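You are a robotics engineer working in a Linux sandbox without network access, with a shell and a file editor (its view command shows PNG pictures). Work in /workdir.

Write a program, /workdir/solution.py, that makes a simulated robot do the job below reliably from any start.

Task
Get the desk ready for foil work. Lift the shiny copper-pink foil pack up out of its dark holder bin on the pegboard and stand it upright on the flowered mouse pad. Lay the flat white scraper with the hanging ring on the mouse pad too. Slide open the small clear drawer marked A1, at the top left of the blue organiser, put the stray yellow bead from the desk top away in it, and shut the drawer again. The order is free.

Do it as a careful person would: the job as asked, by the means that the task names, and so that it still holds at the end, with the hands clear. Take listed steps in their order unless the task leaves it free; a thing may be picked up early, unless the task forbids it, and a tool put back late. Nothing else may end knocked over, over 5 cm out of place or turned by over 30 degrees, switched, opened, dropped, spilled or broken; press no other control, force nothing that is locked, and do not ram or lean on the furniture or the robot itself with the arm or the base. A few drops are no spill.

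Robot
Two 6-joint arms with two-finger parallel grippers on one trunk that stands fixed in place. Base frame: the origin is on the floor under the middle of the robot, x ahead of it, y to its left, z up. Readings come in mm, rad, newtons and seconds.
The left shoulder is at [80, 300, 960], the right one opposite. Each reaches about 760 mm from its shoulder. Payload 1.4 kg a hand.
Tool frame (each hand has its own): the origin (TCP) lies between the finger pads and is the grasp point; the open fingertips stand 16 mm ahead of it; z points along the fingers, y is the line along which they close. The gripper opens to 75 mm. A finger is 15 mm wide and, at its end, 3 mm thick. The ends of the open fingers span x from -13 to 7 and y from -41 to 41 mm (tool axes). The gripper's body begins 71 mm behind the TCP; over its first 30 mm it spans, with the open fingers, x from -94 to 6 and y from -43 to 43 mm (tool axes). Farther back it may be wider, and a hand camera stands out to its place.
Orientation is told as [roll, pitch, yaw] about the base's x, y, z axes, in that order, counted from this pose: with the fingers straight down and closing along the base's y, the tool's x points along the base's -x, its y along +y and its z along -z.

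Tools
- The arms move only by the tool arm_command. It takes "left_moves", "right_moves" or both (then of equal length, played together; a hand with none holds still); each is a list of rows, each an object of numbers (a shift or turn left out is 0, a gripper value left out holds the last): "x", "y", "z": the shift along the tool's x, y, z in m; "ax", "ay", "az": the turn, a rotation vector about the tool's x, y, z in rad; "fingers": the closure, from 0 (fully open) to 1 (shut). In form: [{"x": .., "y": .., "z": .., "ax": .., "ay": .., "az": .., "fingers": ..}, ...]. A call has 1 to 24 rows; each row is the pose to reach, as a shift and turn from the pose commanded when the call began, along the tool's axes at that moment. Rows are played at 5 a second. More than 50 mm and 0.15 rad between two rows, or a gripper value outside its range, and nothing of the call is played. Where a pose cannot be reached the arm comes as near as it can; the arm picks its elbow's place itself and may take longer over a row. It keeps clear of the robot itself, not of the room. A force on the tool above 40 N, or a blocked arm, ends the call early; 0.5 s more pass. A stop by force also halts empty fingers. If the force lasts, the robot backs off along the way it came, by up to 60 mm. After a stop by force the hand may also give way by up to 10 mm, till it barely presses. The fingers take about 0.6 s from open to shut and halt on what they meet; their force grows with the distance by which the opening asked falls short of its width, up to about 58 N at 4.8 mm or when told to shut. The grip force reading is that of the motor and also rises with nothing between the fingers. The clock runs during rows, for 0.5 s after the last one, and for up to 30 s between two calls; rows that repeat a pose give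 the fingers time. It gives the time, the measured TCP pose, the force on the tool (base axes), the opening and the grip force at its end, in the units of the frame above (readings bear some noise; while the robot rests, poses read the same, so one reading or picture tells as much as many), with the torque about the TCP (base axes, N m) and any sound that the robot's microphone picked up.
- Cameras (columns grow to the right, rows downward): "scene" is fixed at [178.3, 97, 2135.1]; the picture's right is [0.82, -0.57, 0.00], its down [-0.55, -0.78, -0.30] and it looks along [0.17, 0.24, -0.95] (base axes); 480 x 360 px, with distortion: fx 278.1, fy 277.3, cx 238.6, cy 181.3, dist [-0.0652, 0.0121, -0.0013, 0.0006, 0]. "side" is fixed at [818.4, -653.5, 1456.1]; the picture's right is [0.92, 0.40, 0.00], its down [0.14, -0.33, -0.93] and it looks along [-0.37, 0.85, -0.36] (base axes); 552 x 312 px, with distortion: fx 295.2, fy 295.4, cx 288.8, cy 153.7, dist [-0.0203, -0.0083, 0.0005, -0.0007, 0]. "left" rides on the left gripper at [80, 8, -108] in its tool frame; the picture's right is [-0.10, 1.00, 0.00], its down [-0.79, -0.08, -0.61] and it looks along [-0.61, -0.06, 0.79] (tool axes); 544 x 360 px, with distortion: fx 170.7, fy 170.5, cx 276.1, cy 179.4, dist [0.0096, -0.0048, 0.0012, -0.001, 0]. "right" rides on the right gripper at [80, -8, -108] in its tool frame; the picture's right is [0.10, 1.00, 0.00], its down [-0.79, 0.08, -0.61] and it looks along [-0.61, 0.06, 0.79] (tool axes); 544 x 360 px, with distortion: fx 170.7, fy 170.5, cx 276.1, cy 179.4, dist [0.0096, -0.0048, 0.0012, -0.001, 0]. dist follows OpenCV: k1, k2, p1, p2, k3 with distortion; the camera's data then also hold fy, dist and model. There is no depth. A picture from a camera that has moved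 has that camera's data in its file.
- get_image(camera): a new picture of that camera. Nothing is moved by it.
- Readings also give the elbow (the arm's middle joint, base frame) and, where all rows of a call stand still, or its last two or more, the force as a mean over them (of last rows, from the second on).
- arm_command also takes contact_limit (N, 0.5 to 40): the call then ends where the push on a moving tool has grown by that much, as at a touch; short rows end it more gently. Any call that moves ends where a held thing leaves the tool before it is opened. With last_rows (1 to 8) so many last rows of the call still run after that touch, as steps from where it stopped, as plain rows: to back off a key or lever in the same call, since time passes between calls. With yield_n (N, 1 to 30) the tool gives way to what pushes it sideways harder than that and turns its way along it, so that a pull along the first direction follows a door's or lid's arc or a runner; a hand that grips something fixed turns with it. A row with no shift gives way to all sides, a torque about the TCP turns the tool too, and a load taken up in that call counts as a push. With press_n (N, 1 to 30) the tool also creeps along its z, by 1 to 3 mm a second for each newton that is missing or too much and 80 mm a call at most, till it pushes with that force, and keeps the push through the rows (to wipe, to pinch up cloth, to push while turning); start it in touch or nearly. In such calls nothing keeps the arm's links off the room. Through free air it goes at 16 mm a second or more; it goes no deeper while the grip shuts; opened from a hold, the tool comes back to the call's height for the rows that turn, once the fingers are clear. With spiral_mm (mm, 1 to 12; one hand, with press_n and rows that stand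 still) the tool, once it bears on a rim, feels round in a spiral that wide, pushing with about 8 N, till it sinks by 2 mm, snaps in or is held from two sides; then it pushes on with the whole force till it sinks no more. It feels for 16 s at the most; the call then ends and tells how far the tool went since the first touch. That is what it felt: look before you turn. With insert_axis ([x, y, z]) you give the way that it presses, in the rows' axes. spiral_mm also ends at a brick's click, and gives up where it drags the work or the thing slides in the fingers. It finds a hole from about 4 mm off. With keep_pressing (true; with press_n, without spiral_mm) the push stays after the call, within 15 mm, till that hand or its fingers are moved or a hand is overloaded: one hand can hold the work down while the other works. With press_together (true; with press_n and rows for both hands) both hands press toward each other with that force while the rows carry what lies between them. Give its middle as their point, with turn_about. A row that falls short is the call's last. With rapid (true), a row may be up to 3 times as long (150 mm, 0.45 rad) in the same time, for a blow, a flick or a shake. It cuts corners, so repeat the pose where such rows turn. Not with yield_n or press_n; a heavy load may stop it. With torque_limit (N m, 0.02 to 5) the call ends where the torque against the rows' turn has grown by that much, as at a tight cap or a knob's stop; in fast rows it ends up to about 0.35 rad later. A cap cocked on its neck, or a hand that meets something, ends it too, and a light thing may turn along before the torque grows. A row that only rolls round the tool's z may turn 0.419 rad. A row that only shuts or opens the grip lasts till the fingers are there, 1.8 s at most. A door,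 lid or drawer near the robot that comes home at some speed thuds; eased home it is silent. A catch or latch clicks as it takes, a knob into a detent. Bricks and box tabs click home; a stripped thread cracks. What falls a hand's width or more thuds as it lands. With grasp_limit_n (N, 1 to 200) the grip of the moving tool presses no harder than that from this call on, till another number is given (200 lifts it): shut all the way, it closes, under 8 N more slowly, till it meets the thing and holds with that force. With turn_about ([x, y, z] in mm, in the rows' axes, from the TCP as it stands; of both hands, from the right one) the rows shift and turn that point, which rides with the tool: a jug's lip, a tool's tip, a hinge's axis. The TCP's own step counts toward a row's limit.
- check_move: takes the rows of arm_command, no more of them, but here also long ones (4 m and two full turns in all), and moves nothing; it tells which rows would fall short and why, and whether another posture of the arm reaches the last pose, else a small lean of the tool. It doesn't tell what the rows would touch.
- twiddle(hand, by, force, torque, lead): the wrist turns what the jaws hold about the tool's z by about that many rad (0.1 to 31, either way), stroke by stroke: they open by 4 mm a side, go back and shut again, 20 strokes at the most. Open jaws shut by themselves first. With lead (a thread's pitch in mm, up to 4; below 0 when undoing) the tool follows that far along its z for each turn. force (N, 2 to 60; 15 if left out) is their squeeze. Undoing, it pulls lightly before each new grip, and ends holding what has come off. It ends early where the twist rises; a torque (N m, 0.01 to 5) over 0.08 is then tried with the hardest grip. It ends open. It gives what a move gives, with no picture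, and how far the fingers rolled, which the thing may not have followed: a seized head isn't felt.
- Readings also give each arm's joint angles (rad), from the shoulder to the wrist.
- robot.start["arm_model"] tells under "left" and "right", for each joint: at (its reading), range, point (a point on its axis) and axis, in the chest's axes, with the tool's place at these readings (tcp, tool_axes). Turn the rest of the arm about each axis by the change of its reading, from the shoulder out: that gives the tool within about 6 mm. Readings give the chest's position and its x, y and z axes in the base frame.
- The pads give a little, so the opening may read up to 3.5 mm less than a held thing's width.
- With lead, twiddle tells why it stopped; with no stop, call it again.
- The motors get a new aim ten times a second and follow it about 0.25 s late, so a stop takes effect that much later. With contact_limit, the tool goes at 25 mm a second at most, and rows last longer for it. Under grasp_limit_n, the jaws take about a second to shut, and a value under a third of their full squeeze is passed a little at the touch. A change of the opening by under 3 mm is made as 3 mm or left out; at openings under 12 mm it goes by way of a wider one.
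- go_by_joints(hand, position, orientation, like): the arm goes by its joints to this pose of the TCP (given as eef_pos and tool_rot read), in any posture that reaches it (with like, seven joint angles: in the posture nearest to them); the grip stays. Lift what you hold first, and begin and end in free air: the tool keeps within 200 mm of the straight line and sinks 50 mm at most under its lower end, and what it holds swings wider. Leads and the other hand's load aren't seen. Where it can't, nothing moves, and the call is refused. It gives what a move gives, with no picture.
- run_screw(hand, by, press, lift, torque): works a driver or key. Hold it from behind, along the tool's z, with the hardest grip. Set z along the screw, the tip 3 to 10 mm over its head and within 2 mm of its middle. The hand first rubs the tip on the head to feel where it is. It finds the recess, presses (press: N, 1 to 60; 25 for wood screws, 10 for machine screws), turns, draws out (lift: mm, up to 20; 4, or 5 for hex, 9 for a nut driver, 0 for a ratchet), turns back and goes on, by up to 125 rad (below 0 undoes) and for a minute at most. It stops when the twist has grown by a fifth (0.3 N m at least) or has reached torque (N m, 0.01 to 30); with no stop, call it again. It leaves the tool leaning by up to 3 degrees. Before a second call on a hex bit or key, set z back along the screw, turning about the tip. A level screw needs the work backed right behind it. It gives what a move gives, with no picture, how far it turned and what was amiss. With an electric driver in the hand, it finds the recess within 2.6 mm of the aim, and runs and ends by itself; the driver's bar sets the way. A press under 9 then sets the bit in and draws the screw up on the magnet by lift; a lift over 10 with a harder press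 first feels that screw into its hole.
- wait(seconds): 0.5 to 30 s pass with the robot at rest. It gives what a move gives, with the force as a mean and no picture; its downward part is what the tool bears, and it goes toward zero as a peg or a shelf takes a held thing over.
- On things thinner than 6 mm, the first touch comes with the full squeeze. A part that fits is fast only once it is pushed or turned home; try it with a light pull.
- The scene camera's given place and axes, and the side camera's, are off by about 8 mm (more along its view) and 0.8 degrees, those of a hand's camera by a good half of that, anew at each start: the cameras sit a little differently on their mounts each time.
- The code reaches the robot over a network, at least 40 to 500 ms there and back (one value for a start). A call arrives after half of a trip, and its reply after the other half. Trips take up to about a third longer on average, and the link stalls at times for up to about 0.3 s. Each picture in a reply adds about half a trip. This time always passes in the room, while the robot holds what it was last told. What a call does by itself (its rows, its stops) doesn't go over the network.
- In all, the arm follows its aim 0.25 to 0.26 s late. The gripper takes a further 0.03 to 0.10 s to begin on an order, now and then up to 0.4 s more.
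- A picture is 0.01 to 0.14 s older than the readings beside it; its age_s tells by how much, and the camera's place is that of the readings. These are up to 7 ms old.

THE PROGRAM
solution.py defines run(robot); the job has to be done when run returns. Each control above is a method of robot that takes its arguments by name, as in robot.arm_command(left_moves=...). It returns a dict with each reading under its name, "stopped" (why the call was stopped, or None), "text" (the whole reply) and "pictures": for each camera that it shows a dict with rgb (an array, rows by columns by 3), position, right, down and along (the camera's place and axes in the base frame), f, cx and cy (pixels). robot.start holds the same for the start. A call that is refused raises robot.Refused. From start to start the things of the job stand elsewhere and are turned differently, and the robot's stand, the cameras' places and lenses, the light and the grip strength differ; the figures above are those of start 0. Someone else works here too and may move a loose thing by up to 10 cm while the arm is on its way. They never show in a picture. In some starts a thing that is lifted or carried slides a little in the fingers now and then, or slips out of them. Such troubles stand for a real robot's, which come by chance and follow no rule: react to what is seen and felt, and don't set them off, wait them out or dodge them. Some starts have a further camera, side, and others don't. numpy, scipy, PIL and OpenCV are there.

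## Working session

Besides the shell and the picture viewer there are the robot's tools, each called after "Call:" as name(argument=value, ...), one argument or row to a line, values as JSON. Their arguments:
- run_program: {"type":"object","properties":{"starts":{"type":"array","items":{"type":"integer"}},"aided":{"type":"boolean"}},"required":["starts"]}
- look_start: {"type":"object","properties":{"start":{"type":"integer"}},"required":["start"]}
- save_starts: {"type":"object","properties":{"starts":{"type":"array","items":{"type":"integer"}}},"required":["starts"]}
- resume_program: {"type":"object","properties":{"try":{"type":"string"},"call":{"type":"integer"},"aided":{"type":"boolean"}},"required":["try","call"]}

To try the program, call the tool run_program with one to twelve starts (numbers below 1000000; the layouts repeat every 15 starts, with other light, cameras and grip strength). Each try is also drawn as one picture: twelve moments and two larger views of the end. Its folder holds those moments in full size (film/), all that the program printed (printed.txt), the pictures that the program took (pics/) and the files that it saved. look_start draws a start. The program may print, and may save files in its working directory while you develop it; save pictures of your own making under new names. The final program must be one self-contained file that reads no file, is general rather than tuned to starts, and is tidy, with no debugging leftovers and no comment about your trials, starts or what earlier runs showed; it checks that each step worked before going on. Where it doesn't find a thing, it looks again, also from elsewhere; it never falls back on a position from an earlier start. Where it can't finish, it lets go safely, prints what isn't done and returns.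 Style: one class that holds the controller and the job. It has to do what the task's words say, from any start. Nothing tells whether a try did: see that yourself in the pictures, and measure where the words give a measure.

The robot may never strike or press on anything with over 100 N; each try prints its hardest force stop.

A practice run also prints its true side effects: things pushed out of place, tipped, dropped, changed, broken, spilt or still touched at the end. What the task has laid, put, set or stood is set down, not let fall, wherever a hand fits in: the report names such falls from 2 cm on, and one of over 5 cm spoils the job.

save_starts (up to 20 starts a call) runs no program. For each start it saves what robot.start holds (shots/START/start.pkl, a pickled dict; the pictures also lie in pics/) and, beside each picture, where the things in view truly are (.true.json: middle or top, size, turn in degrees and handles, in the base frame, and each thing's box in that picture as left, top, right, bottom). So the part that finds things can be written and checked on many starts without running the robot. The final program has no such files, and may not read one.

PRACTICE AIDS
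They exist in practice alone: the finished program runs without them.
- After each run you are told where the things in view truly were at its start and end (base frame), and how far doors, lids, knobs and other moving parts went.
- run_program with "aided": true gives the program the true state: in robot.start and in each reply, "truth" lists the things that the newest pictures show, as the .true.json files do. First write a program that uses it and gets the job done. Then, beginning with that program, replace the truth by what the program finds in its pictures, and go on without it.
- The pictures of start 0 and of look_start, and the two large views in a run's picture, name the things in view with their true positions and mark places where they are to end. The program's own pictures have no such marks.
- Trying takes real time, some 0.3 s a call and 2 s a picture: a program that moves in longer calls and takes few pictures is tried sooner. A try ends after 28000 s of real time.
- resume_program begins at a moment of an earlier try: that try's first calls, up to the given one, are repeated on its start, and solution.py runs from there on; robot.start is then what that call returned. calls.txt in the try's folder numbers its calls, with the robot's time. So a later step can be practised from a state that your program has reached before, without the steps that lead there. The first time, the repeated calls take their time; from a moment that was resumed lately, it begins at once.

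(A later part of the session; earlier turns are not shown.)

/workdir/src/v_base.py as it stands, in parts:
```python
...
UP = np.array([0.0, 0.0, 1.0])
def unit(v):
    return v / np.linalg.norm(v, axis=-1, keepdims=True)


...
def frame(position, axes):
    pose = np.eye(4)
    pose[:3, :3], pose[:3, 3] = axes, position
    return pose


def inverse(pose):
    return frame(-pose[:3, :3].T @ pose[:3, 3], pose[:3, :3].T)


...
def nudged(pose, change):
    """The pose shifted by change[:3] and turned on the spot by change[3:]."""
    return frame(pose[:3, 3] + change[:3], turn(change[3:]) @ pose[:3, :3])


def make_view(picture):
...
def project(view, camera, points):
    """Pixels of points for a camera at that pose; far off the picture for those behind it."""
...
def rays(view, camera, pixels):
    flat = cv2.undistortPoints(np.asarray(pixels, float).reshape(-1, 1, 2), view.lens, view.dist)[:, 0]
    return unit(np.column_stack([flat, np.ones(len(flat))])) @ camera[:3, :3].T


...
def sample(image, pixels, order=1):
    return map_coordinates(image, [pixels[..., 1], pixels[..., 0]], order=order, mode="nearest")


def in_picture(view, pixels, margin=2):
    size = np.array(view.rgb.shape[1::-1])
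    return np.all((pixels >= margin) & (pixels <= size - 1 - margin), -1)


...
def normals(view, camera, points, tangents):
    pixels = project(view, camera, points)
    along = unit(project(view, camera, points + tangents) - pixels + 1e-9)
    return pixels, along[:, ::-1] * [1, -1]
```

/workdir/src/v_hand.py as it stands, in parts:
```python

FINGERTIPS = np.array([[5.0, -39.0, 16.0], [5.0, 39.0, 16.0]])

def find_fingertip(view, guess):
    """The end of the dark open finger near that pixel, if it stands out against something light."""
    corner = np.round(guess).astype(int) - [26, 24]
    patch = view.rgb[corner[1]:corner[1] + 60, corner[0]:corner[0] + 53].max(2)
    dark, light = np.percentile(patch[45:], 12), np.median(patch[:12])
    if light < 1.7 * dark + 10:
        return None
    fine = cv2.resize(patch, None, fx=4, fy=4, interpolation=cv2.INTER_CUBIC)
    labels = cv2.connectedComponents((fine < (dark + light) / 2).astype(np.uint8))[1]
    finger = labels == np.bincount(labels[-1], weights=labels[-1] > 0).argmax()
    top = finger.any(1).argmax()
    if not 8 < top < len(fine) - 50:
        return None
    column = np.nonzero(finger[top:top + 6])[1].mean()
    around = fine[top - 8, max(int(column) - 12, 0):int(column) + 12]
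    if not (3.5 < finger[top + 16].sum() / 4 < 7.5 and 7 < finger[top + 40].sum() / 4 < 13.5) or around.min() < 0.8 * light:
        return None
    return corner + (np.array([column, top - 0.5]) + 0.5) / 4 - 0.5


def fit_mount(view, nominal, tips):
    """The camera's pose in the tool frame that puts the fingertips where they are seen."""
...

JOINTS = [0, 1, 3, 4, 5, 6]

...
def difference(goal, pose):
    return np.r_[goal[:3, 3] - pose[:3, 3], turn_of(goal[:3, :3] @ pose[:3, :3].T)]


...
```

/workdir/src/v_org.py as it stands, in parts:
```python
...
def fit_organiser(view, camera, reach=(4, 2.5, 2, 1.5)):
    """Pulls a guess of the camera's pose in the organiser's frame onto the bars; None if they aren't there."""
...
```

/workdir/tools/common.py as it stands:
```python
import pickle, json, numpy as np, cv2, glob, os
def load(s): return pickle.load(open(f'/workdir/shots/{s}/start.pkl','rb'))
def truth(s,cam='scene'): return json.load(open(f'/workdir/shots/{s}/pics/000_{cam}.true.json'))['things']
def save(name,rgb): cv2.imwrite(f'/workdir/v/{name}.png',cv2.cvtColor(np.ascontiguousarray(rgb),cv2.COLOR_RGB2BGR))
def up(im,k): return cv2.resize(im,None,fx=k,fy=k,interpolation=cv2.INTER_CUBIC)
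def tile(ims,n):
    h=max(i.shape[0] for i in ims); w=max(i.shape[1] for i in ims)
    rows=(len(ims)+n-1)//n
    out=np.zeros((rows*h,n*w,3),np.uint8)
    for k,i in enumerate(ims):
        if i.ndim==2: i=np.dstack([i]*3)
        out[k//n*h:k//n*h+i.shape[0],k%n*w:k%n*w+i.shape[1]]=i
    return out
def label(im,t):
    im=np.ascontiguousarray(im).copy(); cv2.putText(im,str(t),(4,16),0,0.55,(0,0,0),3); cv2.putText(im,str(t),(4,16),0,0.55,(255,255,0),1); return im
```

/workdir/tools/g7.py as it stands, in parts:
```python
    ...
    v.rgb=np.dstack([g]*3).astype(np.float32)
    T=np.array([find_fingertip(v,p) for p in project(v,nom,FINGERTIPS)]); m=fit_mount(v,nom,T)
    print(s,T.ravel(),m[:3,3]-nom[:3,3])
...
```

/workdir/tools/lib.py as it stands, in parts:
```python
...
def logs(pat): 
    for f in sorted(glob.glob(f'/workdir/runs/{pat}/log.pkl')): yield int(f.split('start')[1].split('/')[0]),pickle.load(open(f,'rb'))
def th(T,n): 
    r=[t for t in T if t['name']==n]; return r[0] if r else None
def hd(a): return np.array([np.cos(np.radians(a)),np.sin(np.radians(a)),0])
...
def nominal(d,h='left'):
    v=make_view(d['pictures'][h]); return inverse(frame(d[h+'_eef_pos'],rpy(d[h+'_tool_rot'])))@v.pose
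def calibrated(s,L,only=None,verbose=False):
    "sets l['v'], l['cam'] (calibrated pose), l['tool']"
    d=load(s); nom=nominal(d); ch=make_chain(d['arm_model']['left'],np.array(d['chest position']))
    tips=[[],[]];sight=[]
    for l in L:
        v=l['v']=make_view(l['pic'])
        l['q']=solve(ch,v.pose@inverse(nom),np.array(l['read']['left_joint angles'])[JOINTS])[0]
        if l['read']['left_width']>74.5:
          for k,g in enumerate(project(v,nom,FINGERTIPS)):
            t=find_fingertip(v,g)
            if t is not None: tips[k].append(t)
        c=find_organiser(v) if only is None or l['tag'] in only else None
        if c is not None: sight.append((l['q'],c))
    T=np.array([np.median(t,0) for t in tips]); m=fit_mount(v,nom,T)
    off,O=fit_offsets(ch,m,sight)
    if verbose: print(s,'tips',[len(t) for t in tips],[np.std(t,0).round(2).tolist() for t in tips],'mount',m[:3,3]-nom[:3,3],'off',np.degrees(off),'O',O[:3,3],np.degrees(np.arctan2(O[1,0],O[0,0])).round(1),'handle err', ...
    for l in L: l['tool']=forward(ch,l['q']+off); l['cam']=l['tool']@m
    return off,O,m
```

```bash
cd /workdir/tools; sed -i 's/3.5 < finger\[top + 16\].sum() \/ 4 < 7.5 and 7 < finger\[top + 40\].sum() \/ 4 < 13.5/3.5 < finger[top + 16].sum() \/ 4 < 9 and 7 < finger[top + 40].sum() \/ 4 < 16/' ../src/v_hand.py; sed -i 's/    T=np.array(\[find/    save("a",up(v.rgb.astype(np.uint8),2)); T=np.array([find/' g7.py; python3 g7.py
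```

```text
Traceback (most recent call last):
  File "/workdir/tools/g7.py", line 10, in <module>
    save("a",up(v.rgb.astype(np.uint8),2)); T=np.array([find_fingertip(v,p) for p in project(v,nom,FINGERTIPS)]); m=fit_mount(v,nom,T)
                                              ~~~~~~~~^^^^^^^^^^^^^^^^^^^^^^^^^^^^^^^^^^^^^^^^^^^^^^^^^^^^^^^^^^
ValueError: setting an array element with a sequence. The requested array has an inhomogeneous shape after 1 dimensions. The detected shape was (2,) + inhomogeneous part.
```

```bash
cd /workdir/tools; python3 -c "
import cv2
im=cv2.imread('../v/a.png'); cv2.imwrite('../v/a.png',im[200:600,250:850])"
```

```text
(no output)
```

View /workdir/v/a.png

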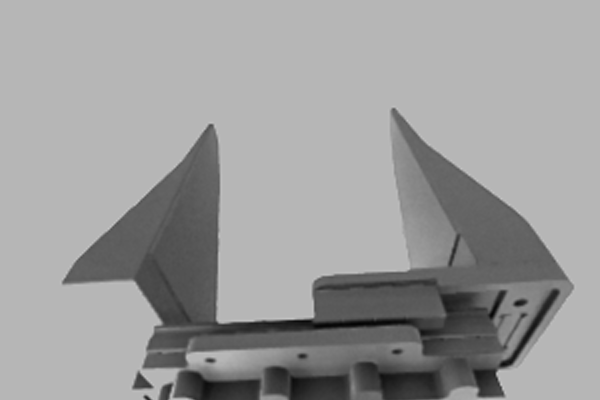

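```bash
cd /workdir/tools; cat > g7.py <<'E'
from lib import *
from collections import defaultdict
outer=defaultdict(list);inner=defaultdict(list)
for s,L in logs('003_*'):
    d=load(s); nom=nominal(d)
    V=[make_view(l['pic']) for l in L if l['tag'][0] in 'sbmp' or 'survey' in l['tag']]; v=V[0]
    g=np.mean([x.rgb.mean(2) for x in V],axis=0)
    v.rgb=np.dstack([g]*3).astype(np.float32)
    T=np.array([find_fingertip(v,p) for p in project(v,nom,FINGERTIPS)]); m=fit_mount(v,nom,T)
    print(s,T.ravel(),m[:3,3]-nom[:3,3])
    for k,sg in((0,-1),(1,1)):
        for dy in (3,6,10,14,18,23,28,35,42,50,60):
            y=T[k,1]+dy; xs=T[k,0]+sg*np.arange(-12,100,.1); p=np.gradient(sample(g,np.c_[xs,0*xs+y],3))
            i=p[:170].argmin(); lo=int(120+dy*5); o=lo+p[lo:int(150+dy*13)].argmax()
            r=rays(v,m,[[xs[o],y]])[0]; P=m[:3,3]+r*(5-m[0,3])/r[0]; outer[dy].append((abs(P[1]),P[2]))
            r=rays(v,m,[[xs[i],y]])[0]; P=m[:3,3]+r*(sg*37.5-m[1,3])/r[1]; inner[dy].append((P[0],P[2]))
for dy in outer: print(dy,'outer y,z',np.median(outer[dy],0),np.std(outer[dy],0),'inner x,z',np.median(inner[dy],0),np.std(inner[dy],0))
E
python3 g7.py
```

```text
1 [230.1 160.5 321.3 152.5] [-2.   0.1 -2.6]
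13 [230.1 163.5 323.3 155.2] [-0.9  0.1  1.3]
4 [218.8 159.  316.  151. ] [-7.3  5.8  4.4]
5 [230.1 164.  324.6 155.8] [-2.3 -1.5  3.1]
8 [234.7 162.2 329.9 153.8] [-3.2 -4.1  2.9]
3 outer y,z [40.7 11.3] [0.2 0.3] inner x,z [ 2. 16.] [0.3 0.6]
6 outer y,z [41.5  6.8] [0.2 0.6] inner x,z [-1.3 16.2] [0.5 1. ]
10 outer y,z [42.5  1.1] [0.2 0.8] inner x,z [-5.  16.1] [0.4 1.1]
14 outer y,z [43.4 -4.3] [0.2 1. ] inner x,z [-7.6 14. ] [0.7 1.5]
18 outer y,z [44.3 -9.2] [0.2 1.2] inner x,z [-10.3  11.5] [0.6 1.2]
23 outer y,z [ 46.3 -15.1] [0.5 1.5] inner x,z [-13.4   8.6] [0.7 1.4]
28 outer y,z [ 48.5 -20.4] [0.7 1.8] inner x,z [-16.1   4.8] [0.7 1.4]
35 outer y,z [ 51.5 -27.4] [0.8 2.1] inner x,z [-19.8  -0. ] [0.7 1.3]
42 outer y,z [ 54.1 -33.6] [1.  2.3] inner x,z [-23.   -4.7] [0.5 1.4]
50 outer y,z [ 56.9 -40.1] [1.  2.5] inner x,z [-26.9 -10.1] [0.9 1.3]
60 outer y,z [ 59.5 -47.2] [0.8 2.5] inner x,z [-30.7 -17.1] [0.9 1.2]
```

```bash
cd /workdir; python3 - <<'E'
s=open('src/v_hand.py').read()
a=s.index('FINGERTIPS = '); b=s.index('JOINTS = ')
s=s[:a]+'''# The outline of an open finger as the hand camera sees it (tool frame): down the inner face and up the back.
FINGER = np.array([
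    (-21.5, 37.5, -4.7), (-18.3, 37.5, 0), (-14.6, 37.5, 4.8), (-11.9, 37.5, 8.6), (-8.8, 37.5, 11.5),
    (-6.1, 37.5, 14), (-3.5, 37.5, 16), (0.2, 37.5, 16.1), (3.5, 37.5, 16.1),
    (6.5, 40.7, 11.3), (6.5, 41.5, 6.8), (6.5, 42.5, 1.1), (6.5, 43.4, -4.3), (6.5, 44.3, -9.2),
    (6.5, 46.3, -15.1), (6.5, 48.5, -20.4), (6.5, 51.5, -27.4), (6.5, 54.1, -33.6)])


def finger_edges():
    inner, back = FINGER[:9], FINGER[9:]
    points = np.vstack([(inner[1:] + inner[:-1]) / 2, (back[1:] + back[:-1]) / 2])
    tangents = unit(np.vstack([np.diff(inner, axis=0), np.diff(back, axis=0)]))
    mirror = np.array([1, -1, 1])
    return np.vstack([points, points * mirror]), np.vstack([tangents, -tangents * mirror])


def edge_steps(image, pixels, across, span, least):
    """Along each normal, where the image rises most steeply, and whether that is a clear edge."""
    steps = np.arange(-span, span + 0.01, 0.125)
    lines = pixels[:, None] + across[:, None] * steps[:, None]
    rise = sample(image, lines + 0.8 * across[:, None]) - sample(image, lines - 0.8 * across[:, None])
    best = rise.argmax(1)
    weight = np.maximum(rise - 0.7 * rise.max(1, keepdims=True), 0) * (np.abs(steps - steps[best, None]) < 1.5) + 1e-9
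    middle = weight @ steps / weight.sum(1)
    return pixels + across * middle[:, None], (rise.max(1) > least) & (best > 0) & (best < len(steps) - 1)


def fit_mount(views, nominal):
    """The camera's pose in the tool frame that puts the open fingers where the pictures show them."""
    view = views[0]
    image = np.mean([np.log(v.rgb.mean(2) + 20) for v in views], 0)
    points, tangents = finger_edges()
    scale = np.array([4, 4, 4, 0.008, 0.008, 0.008])

    def contrast(change):
        pixels, across = normals(view, nudged(nominal, change * scale), points, tangents)
        return np.clip(sample(image, pixels + 2 * across) - sample(image, pixels - 2 * across), -0.3, 0.3).sum()

    shifts = np.array(list(np.ndindex(21, 21, 5))) * [1.5, 1.5, 5] - [15, 15, 10]
    change = max((np.r_[nominal[:3, :3] @ shift / 4, 0, 0, 0] for shift in shifts), key=contrast)
    for span in (3, 2, 1.5):
        pixels, across = normals(view, nudged(nominal, change * scale), points, tangents)
        seen, good = edge_steps(image, pixels, across, span, 0.06)

        def misses(x):
            off = np.sum((project(view, nudged(nominal, x * scale), points) - seen) * across, 1)
            return np.r_[off[good] / 0.3, x]

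        fit = least_squares(misses, change, loss="soft_l1")
        change = fit.x
    view.q = (int(good.sum()), np.abs(fit.fun[:-6]).mean().round(2))
    return nudged(nominal, change * scale) if np.sum(np.abs(fit.fun[:-6]) < 2) > 0.75 * len(points) else None


'''+s[b:]
open('src/v_hand.py','w').write(s)
s=open('tools/lib.py').read()
a=s.index("        if l['read']['left_width']");b=s.index("        c=find_org")
s=s[:a]+s[b:]
s=s.replace("T=np.array([np.median(t,0) for t in tips]); m=fit_mount(v,nom,T)","m=fit_mount([l['v'] for l in L if l['read']['left_width']>74.5],nom)")
s=s.replace("'tips',[len(t) for t in tips],[np.std(t,0).round(2).tolist() for t in tips],","")
s=s.replace("        if c is not None: sight","        l['c']=c\n        if c is not None: sight")
open('tools/lib.py','w').write(s)
E
cat > tools/g6.py <<'E'
from lib import *
M=[]
for s in range(20):
    d=load(s); v=make_view(d['pictures']['left']); nom=nominal(d); m=fit_mount([v],nom)
    print(s,v.q,None if m is None else (m[:3,3]-nom[:3,3]),end=' | ')
    if m is not None: M.append(m[:3,3]-nom[:3,3])
print(np.mean(M,0),np.std(M,0))
A={}
for s,L in list(logs('003_*'))+list(logs('002_*')):
    L=[l for l in L if l['cam']=='left']
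    if s: off,O,m=calibrated(s,L,('o_survey','o_a','o_f','o_g','o_h','s_far','b_far'),True)
    else: off,O,m=calibrated(s,L,None,True)
    print('   ',[fit_mount([l['v'] for l in L[i:i+3]],nominal(load(s)))[:3,3]-m[:3,3] for i in (0,3,6)])
    for l in L:
        c=fit_organiser(l['v'],inverse(O)@l['cam'])
        if c is not None and s in (4,13):
            e=difference(O@c@inverse(m),l['tool']); print('  ',l['tag'],l['v'].q,e[:3],np.degrees(e[3:]))
    A[s]=(L,O,m)
pickle.dump(A,open('A.pkl','wb'))
E
cd tools; python3 g6.py
```

```text
0 (30, np.float64(0.25)) [-7.2 -0.2  2.4] | 1 (31, np.float64(0.37)) [-1.2 -0.5 -3. ] | 2 (30, np.float64(0.34)) [-1.6  3.8  0.5] | 3 (23, np.float64(0.72)) None | 4 (29, np.float64(0.43)) [-6.9  5.7  4.8] | 5 (31, np.float64(0.25)) [-0.7 -1.9  3.2] | 6 (31, np.float64(0.37)) [4.7 4.  2.3] | 7 (30, np.float64(0.41)) [ 3.2 -2.2 -4.3] | 8 (30, np.float64(0.48)) [-2.3 -5.   3.4] | 9 (22, np.float64(0.28)) None | 10 (32, np.float64(0.51)) [-4.4 -2.5  3.4] | 11 (18, np.float64(0.69)) None | 12 (31, np.float64(0.28)) [-9.   5.8 10.6] | 13 (30, np.float64(0.4)) [-0.2 -0.3  1.8] | 14 (32, np.float64(0.5)) [-3.3 -2.6  4.7] | 15 (29, np.float64(0.52)) [-4.6 -3.   9.4] | 16 (31, np.float64(0.36)) [ 0.  -2.4  7. ] | 17 (29, np.float64(0.6)) [-3.9  0.2 11.5] | 18 (24, np.float64(0.55)) None | 19 (28, np.float64(0.48)) [-1.9  2.7  1.3] | [-2.5  0.1  3.7] [3.5 3.2 4.2]
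1 mount [-1.1 -0.2 -3. ] off [ 0.   0.2  0.5 -3.   1.2  2.7] O [593.6 357.2 934.3] -60.7 handle err [10.6  2.4 -6.7]
    [array([ 0.2,  0. , -0.2]), array([-0. ,  0.3, -0.3]), array([0.6, 0.1, 0.4])]
13 mount [-0.2  0.2  1.9] off [ 0.2  0.5 -0.   2.8  2.8 -1.3] O [607.2 257.4 938.3] -60.0 handle err [-11.4   8.7  -2.7]
    [array([-0.3,  0. ,  0.5]), array([ 0.2, -0.2, -0.2]), array([ 0.5, -0.2,  0.3])]
   o_survey (73, 0.18) [ 0.3 -1.   0.3] [-0.2  0.1 -0.1]
   o_a (102, 0.125) [-0.5  0.9  0.4] [ 0.1  0.2 -0. ]
   o_b (104, 0.139) [-2.2 -0.2 -0.8] [ 0.4 -0.   0.2]
   o_c (95, 0.203) [-2.9 -2.6 -0.8] [ 0.3  0.  -0.2]
   o_d (77, 0.255) [-3.9 -2.3 -1.3] [ 0.5 -0.3 -0.1]
   o_e (45, 0.12) [-3.  -0.2 -0.8] [0.4 0.2 0. ]
   o_f (101, 0.126) [-0.7  0.6  0.1] [-0.   0.1  0. ]
   o_g (100, 0.122) [-2.1 -2.5 -0.9] [ 0.1  0.  -0.4]
   o_h (98, 0.137) [0.1 0.9 0.5] [ 0.  -0.1  0.1]
   o_i (64, 0.135) [1.8 0.6 0. ] [-0.3  0.2  0.1]
   s_far (79, 0.119) [ 1.  -1.3  0.7] [-0.  -0.3 -0.1]
   s_near (45, 0.123) [ 1.6 -1.4  1.5] [-0.  -0.4  0.1]
   s_near2 (44, 0.127) [-1.2 -1.4  1. ] [-0.1 -0.1  0.7]
   b_far (73, 0.125) [ 3.3  1.5 -1.1] [ 0.2 -0.1  0.4]
   b_near (51, 0.106) [ 1.  -0.1  1.4] [0.  0.1 0.7]
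   m_far (69, 0.13) [-0.4 -0.2 -1.7] [ 0.1 -0.1  0.1]
   m_near (52, 0.124) [-0.5  0.7 -1.6] [ 0.2 -0.1  0.2]
   m_flat (46, 0.242) [-3.5 -0.3 -5.4] [ 0.6 -0.8  0.7]
4 mount [-6.6  5.9  5.2] off [-0.1 -0.7  0.7 -3.3  0.5  1.2] O [595.5 284.8 937.1] -61.1 handle err [12.3  1.  -3.9]
    [array([-0.1, -0.2, -0.3]), array([ 0.4,  0.7, -0.4]), array([ 0.8, -0.8, -0. ])]
   o_survey0 (52, 0.149) [ 0.6 -1.4 -2.6] [-0.2 -1.1  0.3]
   o_survey (89, 0.176) [-2.1 -1.1  1.4] [-0.1 -0.3  0. ]
   o_a (103, 0.12) [0.1 0.9 1.1] [-0.   0.4 -0.1]
   o_b (101, 0.125) [-0.8 -0.4 -1.3] [ 0.4  0.  -0.2]
   o_c (84, 0.15) [-1.5 -1.8 -2. ] [ 0.3  0.  -0.6]
   o_d (64, 0.211) [-3.1 -1.6 -4. ] [ 0.4 -0.3 -0.3]
   o_f (107, 0.124) [-0.5  0.7 -0.6] [-0.1  0.1 -0.1]
   o_g (91, 0.123) [-1.  -1.8 -2.1] [ 0.   0.1 -0.6]
   o_h (101, 0.123) [ 0.3  0.9 -0.5] [ 0.1 -0.2  0.1]
   o_i (79, 0.117) [ 0.8  1.8 -2.1] [ 0.1 -0.4  0. ]
   s_far (73, 0.104) [ 0.6 -0.7  0.9] [ 0.2 -0.2  0. ]
   s_near (49, 0.094) [1.7 0.2 0.4] [ 0.  -0.4  0.1]
   s_near2 (48, 0.125) [-0.9 -0.2  0.1] [-0.  -0.2  0.6]
   b_far (60, 0.084) [ 4.3  0.8 -0.5] [-0.  -0.1  0.5]
   b_near (71, 0.122) [ 2.7  0.3 -1.7] [-0.1 -0.3  0.6]
   m_far (77, 0.118) [ 1.4 -0.1 -2.2] [0.1 0.3 0.2]
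   m_near (57, 0.115) [ 0.1  1.3 -3.3] [0.1 0.1 0.2]
5 mount [-0.7 -1.5  3.2] off [0.1 0.5 0.2 0.3 1.1 2.2] O [651.1 284.3 935.8] -60.9 handle err [-3.   0.5 -5.2]
    [array([ 0.7, -0.5, -1. ]), array([ 0. , -0.1, -0.1]), array([0.3, 0.2, 0.5])]
8 mount [-2.2 -4.8  3.6] off [ 0.2  0.   0.   1.1  1.2 -2.5] O [508.4 287.8 940.2] -61.1 handle err [-4.8  4.  -0.8]
    [array([ 0.1, -0.1, -0.4]), array([ 0.1,  0.2, -0.3]), array([0.2, 0.4, 0.4])]
0 mount [-7.2  0.2  2.4] off [ 0.  -0.1 -0.6  3.7 -0.1  3.4] O [572.2 280.6 944. ] -61.1 handle err [-11.   -3.3   3. ]
    [array([-0.2,  0.9,  0.2]), array([ 0.1, -0.2,  0.1]), array([ 0.1, -0.3,  0. ])]
```

```bash
cd /workdir; python3 - <<'E'
import numpy as np,re
s=open('src/v_hand.py').read()
a=s.index('FINGER = ');b=s.index('\n\n\ndef finger_edges')
ns={'np':np};exec(s[a:b],ns);F=ns['FINGER']
c=np.array([80.6,0,-108]);F2=c+(F-c-[-2.4,0,3.5])*1.029
t=['(%g, %g, %g)'%tuple(p.round(1)) for p in F2]
s=s[:a]+'FINGER = np.array([\n    '+', '.join(t[:5])+',\n    '+', '.join(t[5:9])+',\n    '+', '.join(t[9:14])+',\n    '+', '.join(t[14:])+'])'+s[b:]
open('src/v_hand.py','w').write(s);print(t)
E
cd tools; python3 g6.py | grep -v '^  '; cat > g8.py <<'E'
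from lib import *
A=pickle.load(open('A.pkl','rb'));ims=[]
for tag in('p_survey','p_b','p_c'):
  for s in (1,4,5,8,13):
    L,O,m=A[s]; l=[l for l in L if l['tag']==tag][0]
    P=np.array(th(l['truth'],'foil flake pack')['box']); c=(P[:2]+P[2:])//2; r={'p_survey':32,'p_b':48,'p_c':64}[tag]; c[1]+=r//4
    im=cv2.getRectSubPix(l['pic']['rgb'],(2*r,2*r),tuple(map(float,c)))[::-1,::-1]
    ims.append(label(up(im,160/r),s))
save('a',tile(ims,5))
E
python3 g8.py
```

```text
['(-22, 38.6, -5.3)', '(-18.7, 38.6, -0.5)', '(-14.9, 38.6, 4.5)', '(-12.1, 38.6, 8.4)', '(-8.9, 38.6, 11.4)', '(-6.1, 38.6, 13.9)', '(-3.5, 38.6, 16)', '(0.3, 38.6, 16.1)', '(3.7, 38.6, 16.1)', '(6.8, 41.9, 11.2)', '(6.8, 42.7, 6.5)', '(6.8, 43.7, 0.7)', '(6.8, 44.7, -4.9)', '(6.8, 45.6, -9.9)', '(6.8, 47.6, -16)', '(6.8, 49.9, -21.5)', '(6.8, 53, -28.7)', '(6.8, 55.7, -35)']
0 (30, np.float64(0.26)) [-5.   0.1 -1.2] | 1 (31, np.float64(0.37)) [ 1.2 -0.2 -6.7] | 2 (30, np.float64(0.34)) [ 0.8  4.2 -3.2] | 3 (24, np.float64(0.87)) None | 4 (29, np.float64(0.44)) [-4.6  6.1  1.3] | 5 (31, np.float64(0.25)) [ 1.7 -1.7 -0.4] | 6 (31, np.float64(0.37)) [ 7.3  4.4 -1.2] | 7 (30, np.float64(0.41)) [ 5.7 -2.1 -8.1] | 8 (30, np.float64(0.48)) [ 0.  -4.9 -0.1] | 9 (22, np.float64(0.27)) None | 10 (32, np.float64(0.51)) [-2.  -2.3 -0.1] | 11 (24, np.float64(0.33)) None | 12 (31, np.float64(0.29)) [-6.9  6.1  7.2] | 13 (30, np.float64(0.4)) [ 2.3 -0.  -1.8] | 14 (32, np.float64(0.5)) [-0.9 -2.4  1.2] | 15 (29, np.float64(0.51)) [-2.3 -2.8  6.1] | 16 (31, np.float64(0.38)) [ 2.4 -2.3  3.6] | 17 (29, np.float64(0.59)) [-1.5  0.4  8.1] | 18 (24, np.float64(0.54)) None | 19 (28, np.float64(0.48)) [ 0.6  3.1 -2.3] | [-0.1  0.3  0.2] [3.6 3.3 4.3]
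1 mount [ 1.3  0.  -6.8] off [-0.   0.3  0.5 -3.3  1.2  2.7] O [590.6 355.  934.4] -60.8 handle err [ 7.6  0.2 -6.6]
13 mount [ 2.2  0.5 -1.7] off [ 0.2  0.7 -0.3  2.8  2.7 -1.5] O [605.2 255.1 939.5] -60.2 handle err [-13.5   6.4  -1.5]
4 mount [-4.4  6.3  1.7] off [-0.1 -0.4  0.2 -3.2  0.4  1. ] O [594.  282.7 939. ] -61.3 handle err [10.7 -1.1 -2. ]
5 mount [ 1.7 -1.3 -0.4] off [0.1 0.7 0.1 0.2 1.1 2.1] O [648.6 282.6 936.4] -61.0 handle err [-5.6 -1.3 -4.6]
8 mount [ 0.2 -4.7  0.1] off [ 0.2  0.4 -0.4  1.1  1.2 -2.6] O [506.9 285.2 941.2] -61.2 handle err [-6.5  1.3  0.2]
0 mount [-5.   0.4 -1.2] off [ 0.1 -0.2 -0.2  3.4 -0.2  3.3] O [568.2 278.7 942.6] -61.1 handle err [-15.1  -5.2   1.6]Traceback (most recent call last):
  File "/workdir/tools/g8.py", line 6, in <module>
    P=np.array(th(l['truth'],'foil flake pack')['box']); c=(P[:2]+P[2:])//2; r={'p_survey':32,'p_b':48,'p_c':64}[tag]; c[1]+=r//4
               ~~~~~~~~~~~~~~~~~~~~~~~~~~~~~~~~^^^^^^^
KeyError: 'box'
```

View /workdir/v/a.png

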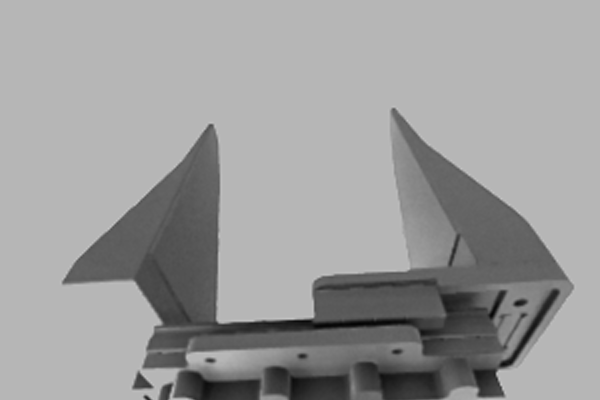

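```bash
cd /workdir/tools; cat > g8.py <<'E'
from lib import *
A=pickle.load(open('A.pkl','rb'));ims=[]
for tag in('p_survey','p_b','p_c'):
  for s in (1,4,5,8,13):
    L,O,m=A[s]; l=[l for l in L if l['tag']==tag][0]
    c=project(l['v'],l['cam'],np.array(th(l['truth'],'foil flake pack')['centre'])+30*UP); r={'p_survey':40,'p_b':56,'p_c':70}[tag]
    im=cv2.getRectSubPix(l['pic']['rgb'],(2*r,2*r),tuple(map(float,c)))[::-1,::-1]
    ims.append(label(up(im,150/r),s))
save('a',tile(ims,5))
E
python3 g8.py
```

```text
(no output)
```

View /workdir/v/a.png

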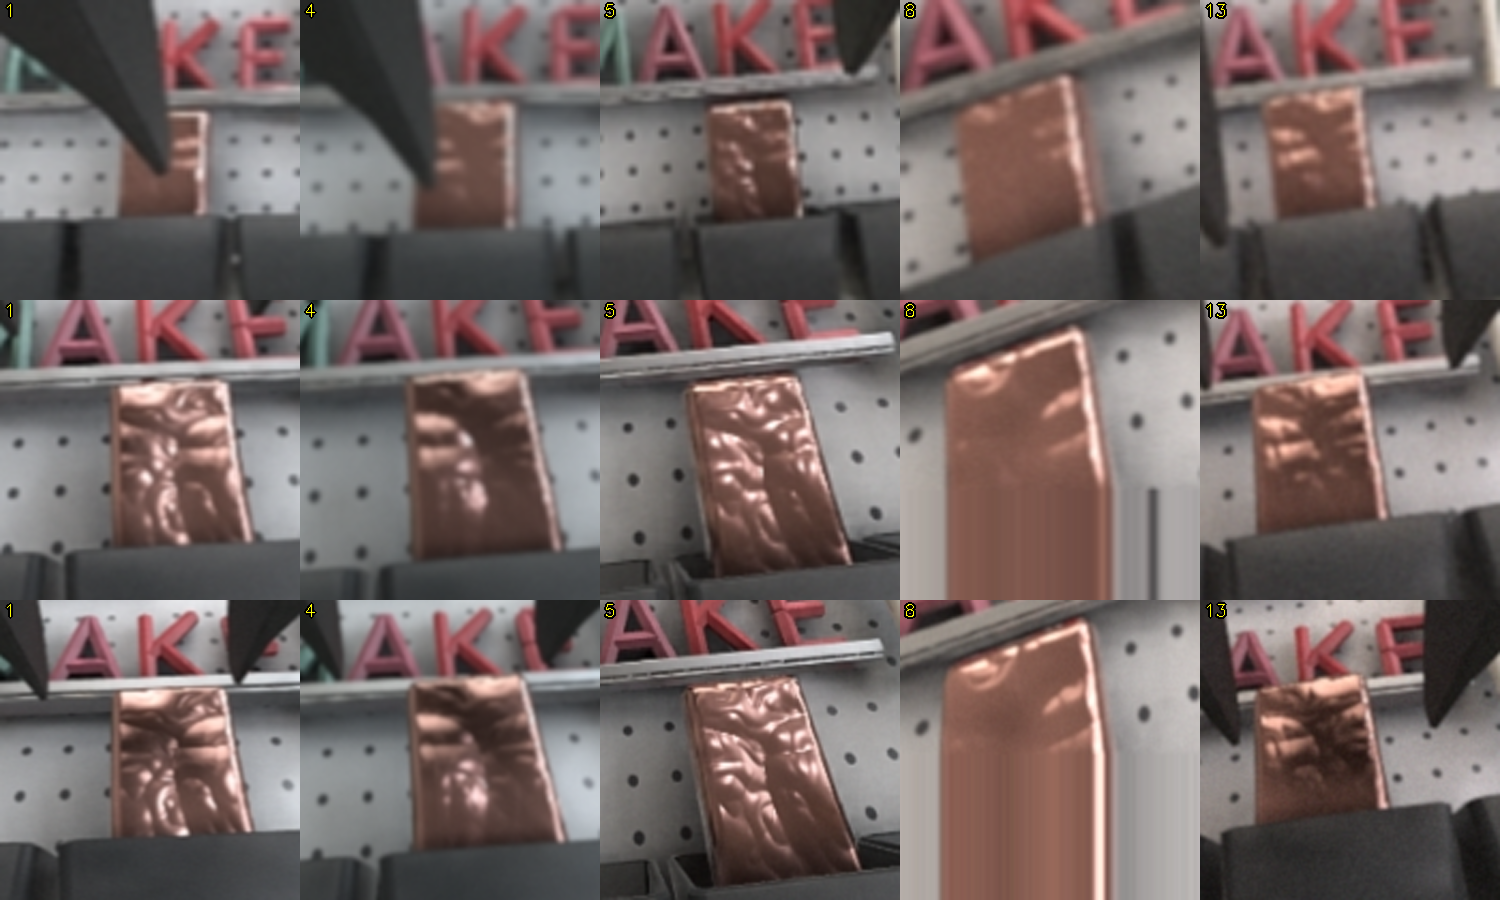

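```bash
cd /workdir/tools; cat > g9.py <<'E'
from lib import *
A=pickle.load(open('A.pkl','rb'))
for s in (5,8):
    L,O,m=A[s]
    for l in L:
        t=l['read']['text']; ex=[x for x in t.split('\n') if not x.startswith(('left_','right_','chest','clock','left joints'))]
        if ex or l['tag'] in('p_survey','o_d'): print(s,l['tag'],l['read']['left_eef_pos'],l['q'],ex,[k for k in l['read'] if not k.startswith(('left_','right_','chest'))])
# bin geometry, start 0
L,O,m=A[0]
for l in L:
    if l['tag'] in('peg0','peg1','peg2','peg3'):
        c=l['cam']; P=np.array([391,658,1309.])-12.5*hd(45)
        W=frame(P,np.column_stack([hd(-45),hd(45),UP])); cw=inverse(W)@c
        zs=np.arange(-150,40,.25); px=project(l['v'],cw,np.c_[0*zs-(10 if l['tag']=='peg0' else 0),0*zs,zs]); g=sample(l['v'].rgb.mean(2),px); r=sample(l['v'].rgb[...,0]-l['v'].rgb[...,2],px)
        cop=zs[(r>12)&(zs<12)]; 
        print(l['tag'],'cam',cw[:3,3],'copper z',cop.min(),cop.max(),'bin bottom',zs[np.argmax(np.where(zs<cop.min()-20,-np.gradient(g),-9))], 'ledge',[(z,int(x)) for z,x in zip(zs[600::8].tolist(),g[600::8])])
E
python3 g9.py
```

```text
5 o_d [609.1, 212.6, 914.2] [ 0.3  0.7  2.1 -1.1  2.2  0. ] [] ['stopped', 'text', 'clock', "left joints allow a turn about the tool's z of"]
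5 m_far [522.0, -57.0, 895.3] [0.7 1.2 0.3 1.1 1.6 0. ] ["left hand out of reach, approached as far as the arm can: row 7 (row 7: the arm can't take that pose from this posture; short by 19.0 mm and 0.035 rad)"] ['stopped', 'text', 'clock', 'left hand out of reach, approached as far as the arm can', "left joints allow a turn about the tool's z of"]
5 m_near [522.7, -57.7, 895.9] [0.7 1.2 0.3 1.1 1.6 0. ] ["left hand out of reach, approached as far as the arm can: row 1 (row 1: the arm can't take that pose from this posture; short by 20.0 mm and 0.0 rad)"] ['stopped', 'text', 'clock', 'left hand out of reach, approached as far as the arm can', "left joints allow a turn about the tool's z of"]
5 p_survey [211.6, 467.8, 1307.4] [-0.9 -0.3  0.9  1.4  1.5 -0.1] [] ['stopped', 'text', 'clock', "left joints allow a turn about the tool's z of"]
5 p_a [277.4, 553.0, 1356.6] [-0.9  0.2  0.2  1.4  1.5 -0.1] ["left hand out of reach, approached as far as the arm can: row 5 (row 5: the arm can't take that pose from this posture; short by 31.0 mm and 0.035 rad)"] ['stopped', 'text', 'clock', 'left hand out of reach, approached as far as the arm can', "left joints allow a turn about the tool's z of"]
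8 o_d [469.6, 214.1, 912.9] [ 0.5  0.4  2.6 -1.4  2.3  0. ] [] ['stopped', 'text', 'clock', "left joints allow a turn about the tool's z of"]
8 o_e [469.7, 214.6, 913.1] [ 0.4  0.4  2.7 -1.5  2.2  1.4] ['left hand out of reach, approached as far as the arm can: row 14 (row 14: joint 4 at its end (1 is at the shoulder); short by 2.0 mm and 0.105 rad)'] ['stopped', 'text', 'clock', 'left hand out of reach, approached as far as the arm can', "left joints allow a turn about the tool's z of"]
8 p_survey [283.4, 363.9, 1276.2] [ 0.3 -0.3  1.1  1.5  2.6  0.5] [] ['stopped', 'text', 'clock', "left joints allow a turn about the tool's z of"]
peg0 cam [ 116.8 -325.2 -209.4] copper z -54.75 -45.25 bin bottom -122.25 ledge [(0.0, 38), (2.0, 37), (4.0, 38), (6.0, 38), (8.0, 36), (10.0, 36), (12.0, 37), (14.0, 37), (16.0, 38), (18.0, 37), (20.0, 37), (22.0, 37), (24.0, 37), (26.0, 37), (28.0, 38), (30.0, 37), (32.0, 37), (34.0, 37), (36.0, 39), (38.0, 47)]
peg1 cam [   2.6 -293.   -64.3] copper z -71.25 6.0 bin bottom -138.75 ledge [(0.0, 118), (2.0, 198), (4.0, 112), (6.0, 66), (8.0, 73), (10.0, 112), (12.0, 119), (14.0, 129), (16.0, 144), (18.0, 151), (20.0, 118), (22.0, 38), (24.0, 29), (26.0, 34), (28.0, 32), (30.0, 33), (32.0, 32), (34.0, 31), (36.0, 43), (38.0, 70)]
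peg2 cam [  -0.3 -219.7  -92.9] copper z -66.0 8.5 bin bottom -135.75 ledge [(0.0, 177), (2.0, 219), (4.0, 237), (6.0, 222), (8.0, 104), (10.0, 122), (12.0, 204), (14.0, 206), (16.0, 198), (18.0, 90), (20.0, 57), (22.0, 61), (24.0, 59), (26.0, 60), (28.0, 63), (30.0, 52), (32.0, 72), (34.0, 105), (36.0, 111), (38.0, 109)]
peg3 cam [  -1.6 -170.3  -99. ] copper z -61.75 10.75 bin bottom -135.75 ledge [(0.0, 183), (2.0, 221), (4.0, 241), (6.0, 250), (8.0, 230), (10.0, 174), (12.0, 252), (14.0, 238), (16.0, 86), (18.0, 44), (20.0, 48), (22.0, 47), (24.0, 48), (26.0, 54), (28.0, 73), (30.0, 109), (32.0, 117), (34.0, 116), (36.0, 115), (38.0, 112)]
```

```bash
cd /workdir; cat > src/v_desk.py <<'E'


def plan_view(view, camera, centre, half, step, height):
    """The picture redrawn as seen from above on a level plane, and which of it the camera saw clear of the hand."""
    ticks = np.arange(-half, half + step / 2, step)
    x, y = np.meshgrid(centre[0] + ticks, centre[1] + ticks)
    places = np.dstack([x, y, np.full_like(x, height)])
    pixels = project(view, camera, places).astype(np.float32)
    sight = places - camera[:3, 3]
    seen = in_picture(view, pixels) & (-sight[..., 2] > 0.2 * np.linalg.norm(sight, axis=2))
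    return cv2.remap(view.rgb, pixels, None, cv2.INTER_LINEAR), seen, places
E
cd tools; cat > g10.py <<'E'
from lib import *
A=pickle.load(open('A.pkl','rb'));ims=[];im2=[]
for tag in('o_survey0','s_far','s_near'):
  for s in (1,4,5,8,13):
    L,O,m=A[s]; l=[l for l in L if l['tag']==tag][0]
    c=np.array(th(l['truth'],'scraper')['centre'])
    im,seen,_=plan_view(l['v'],l['cam'],c,80,.5,O[2,3]-206+6)
    ims.append(label((im*seen[...,None]).astype(np.uint8),s))
save('a',tile(ims,5))
E
python3 g10.py
```

```text
(no output)
```

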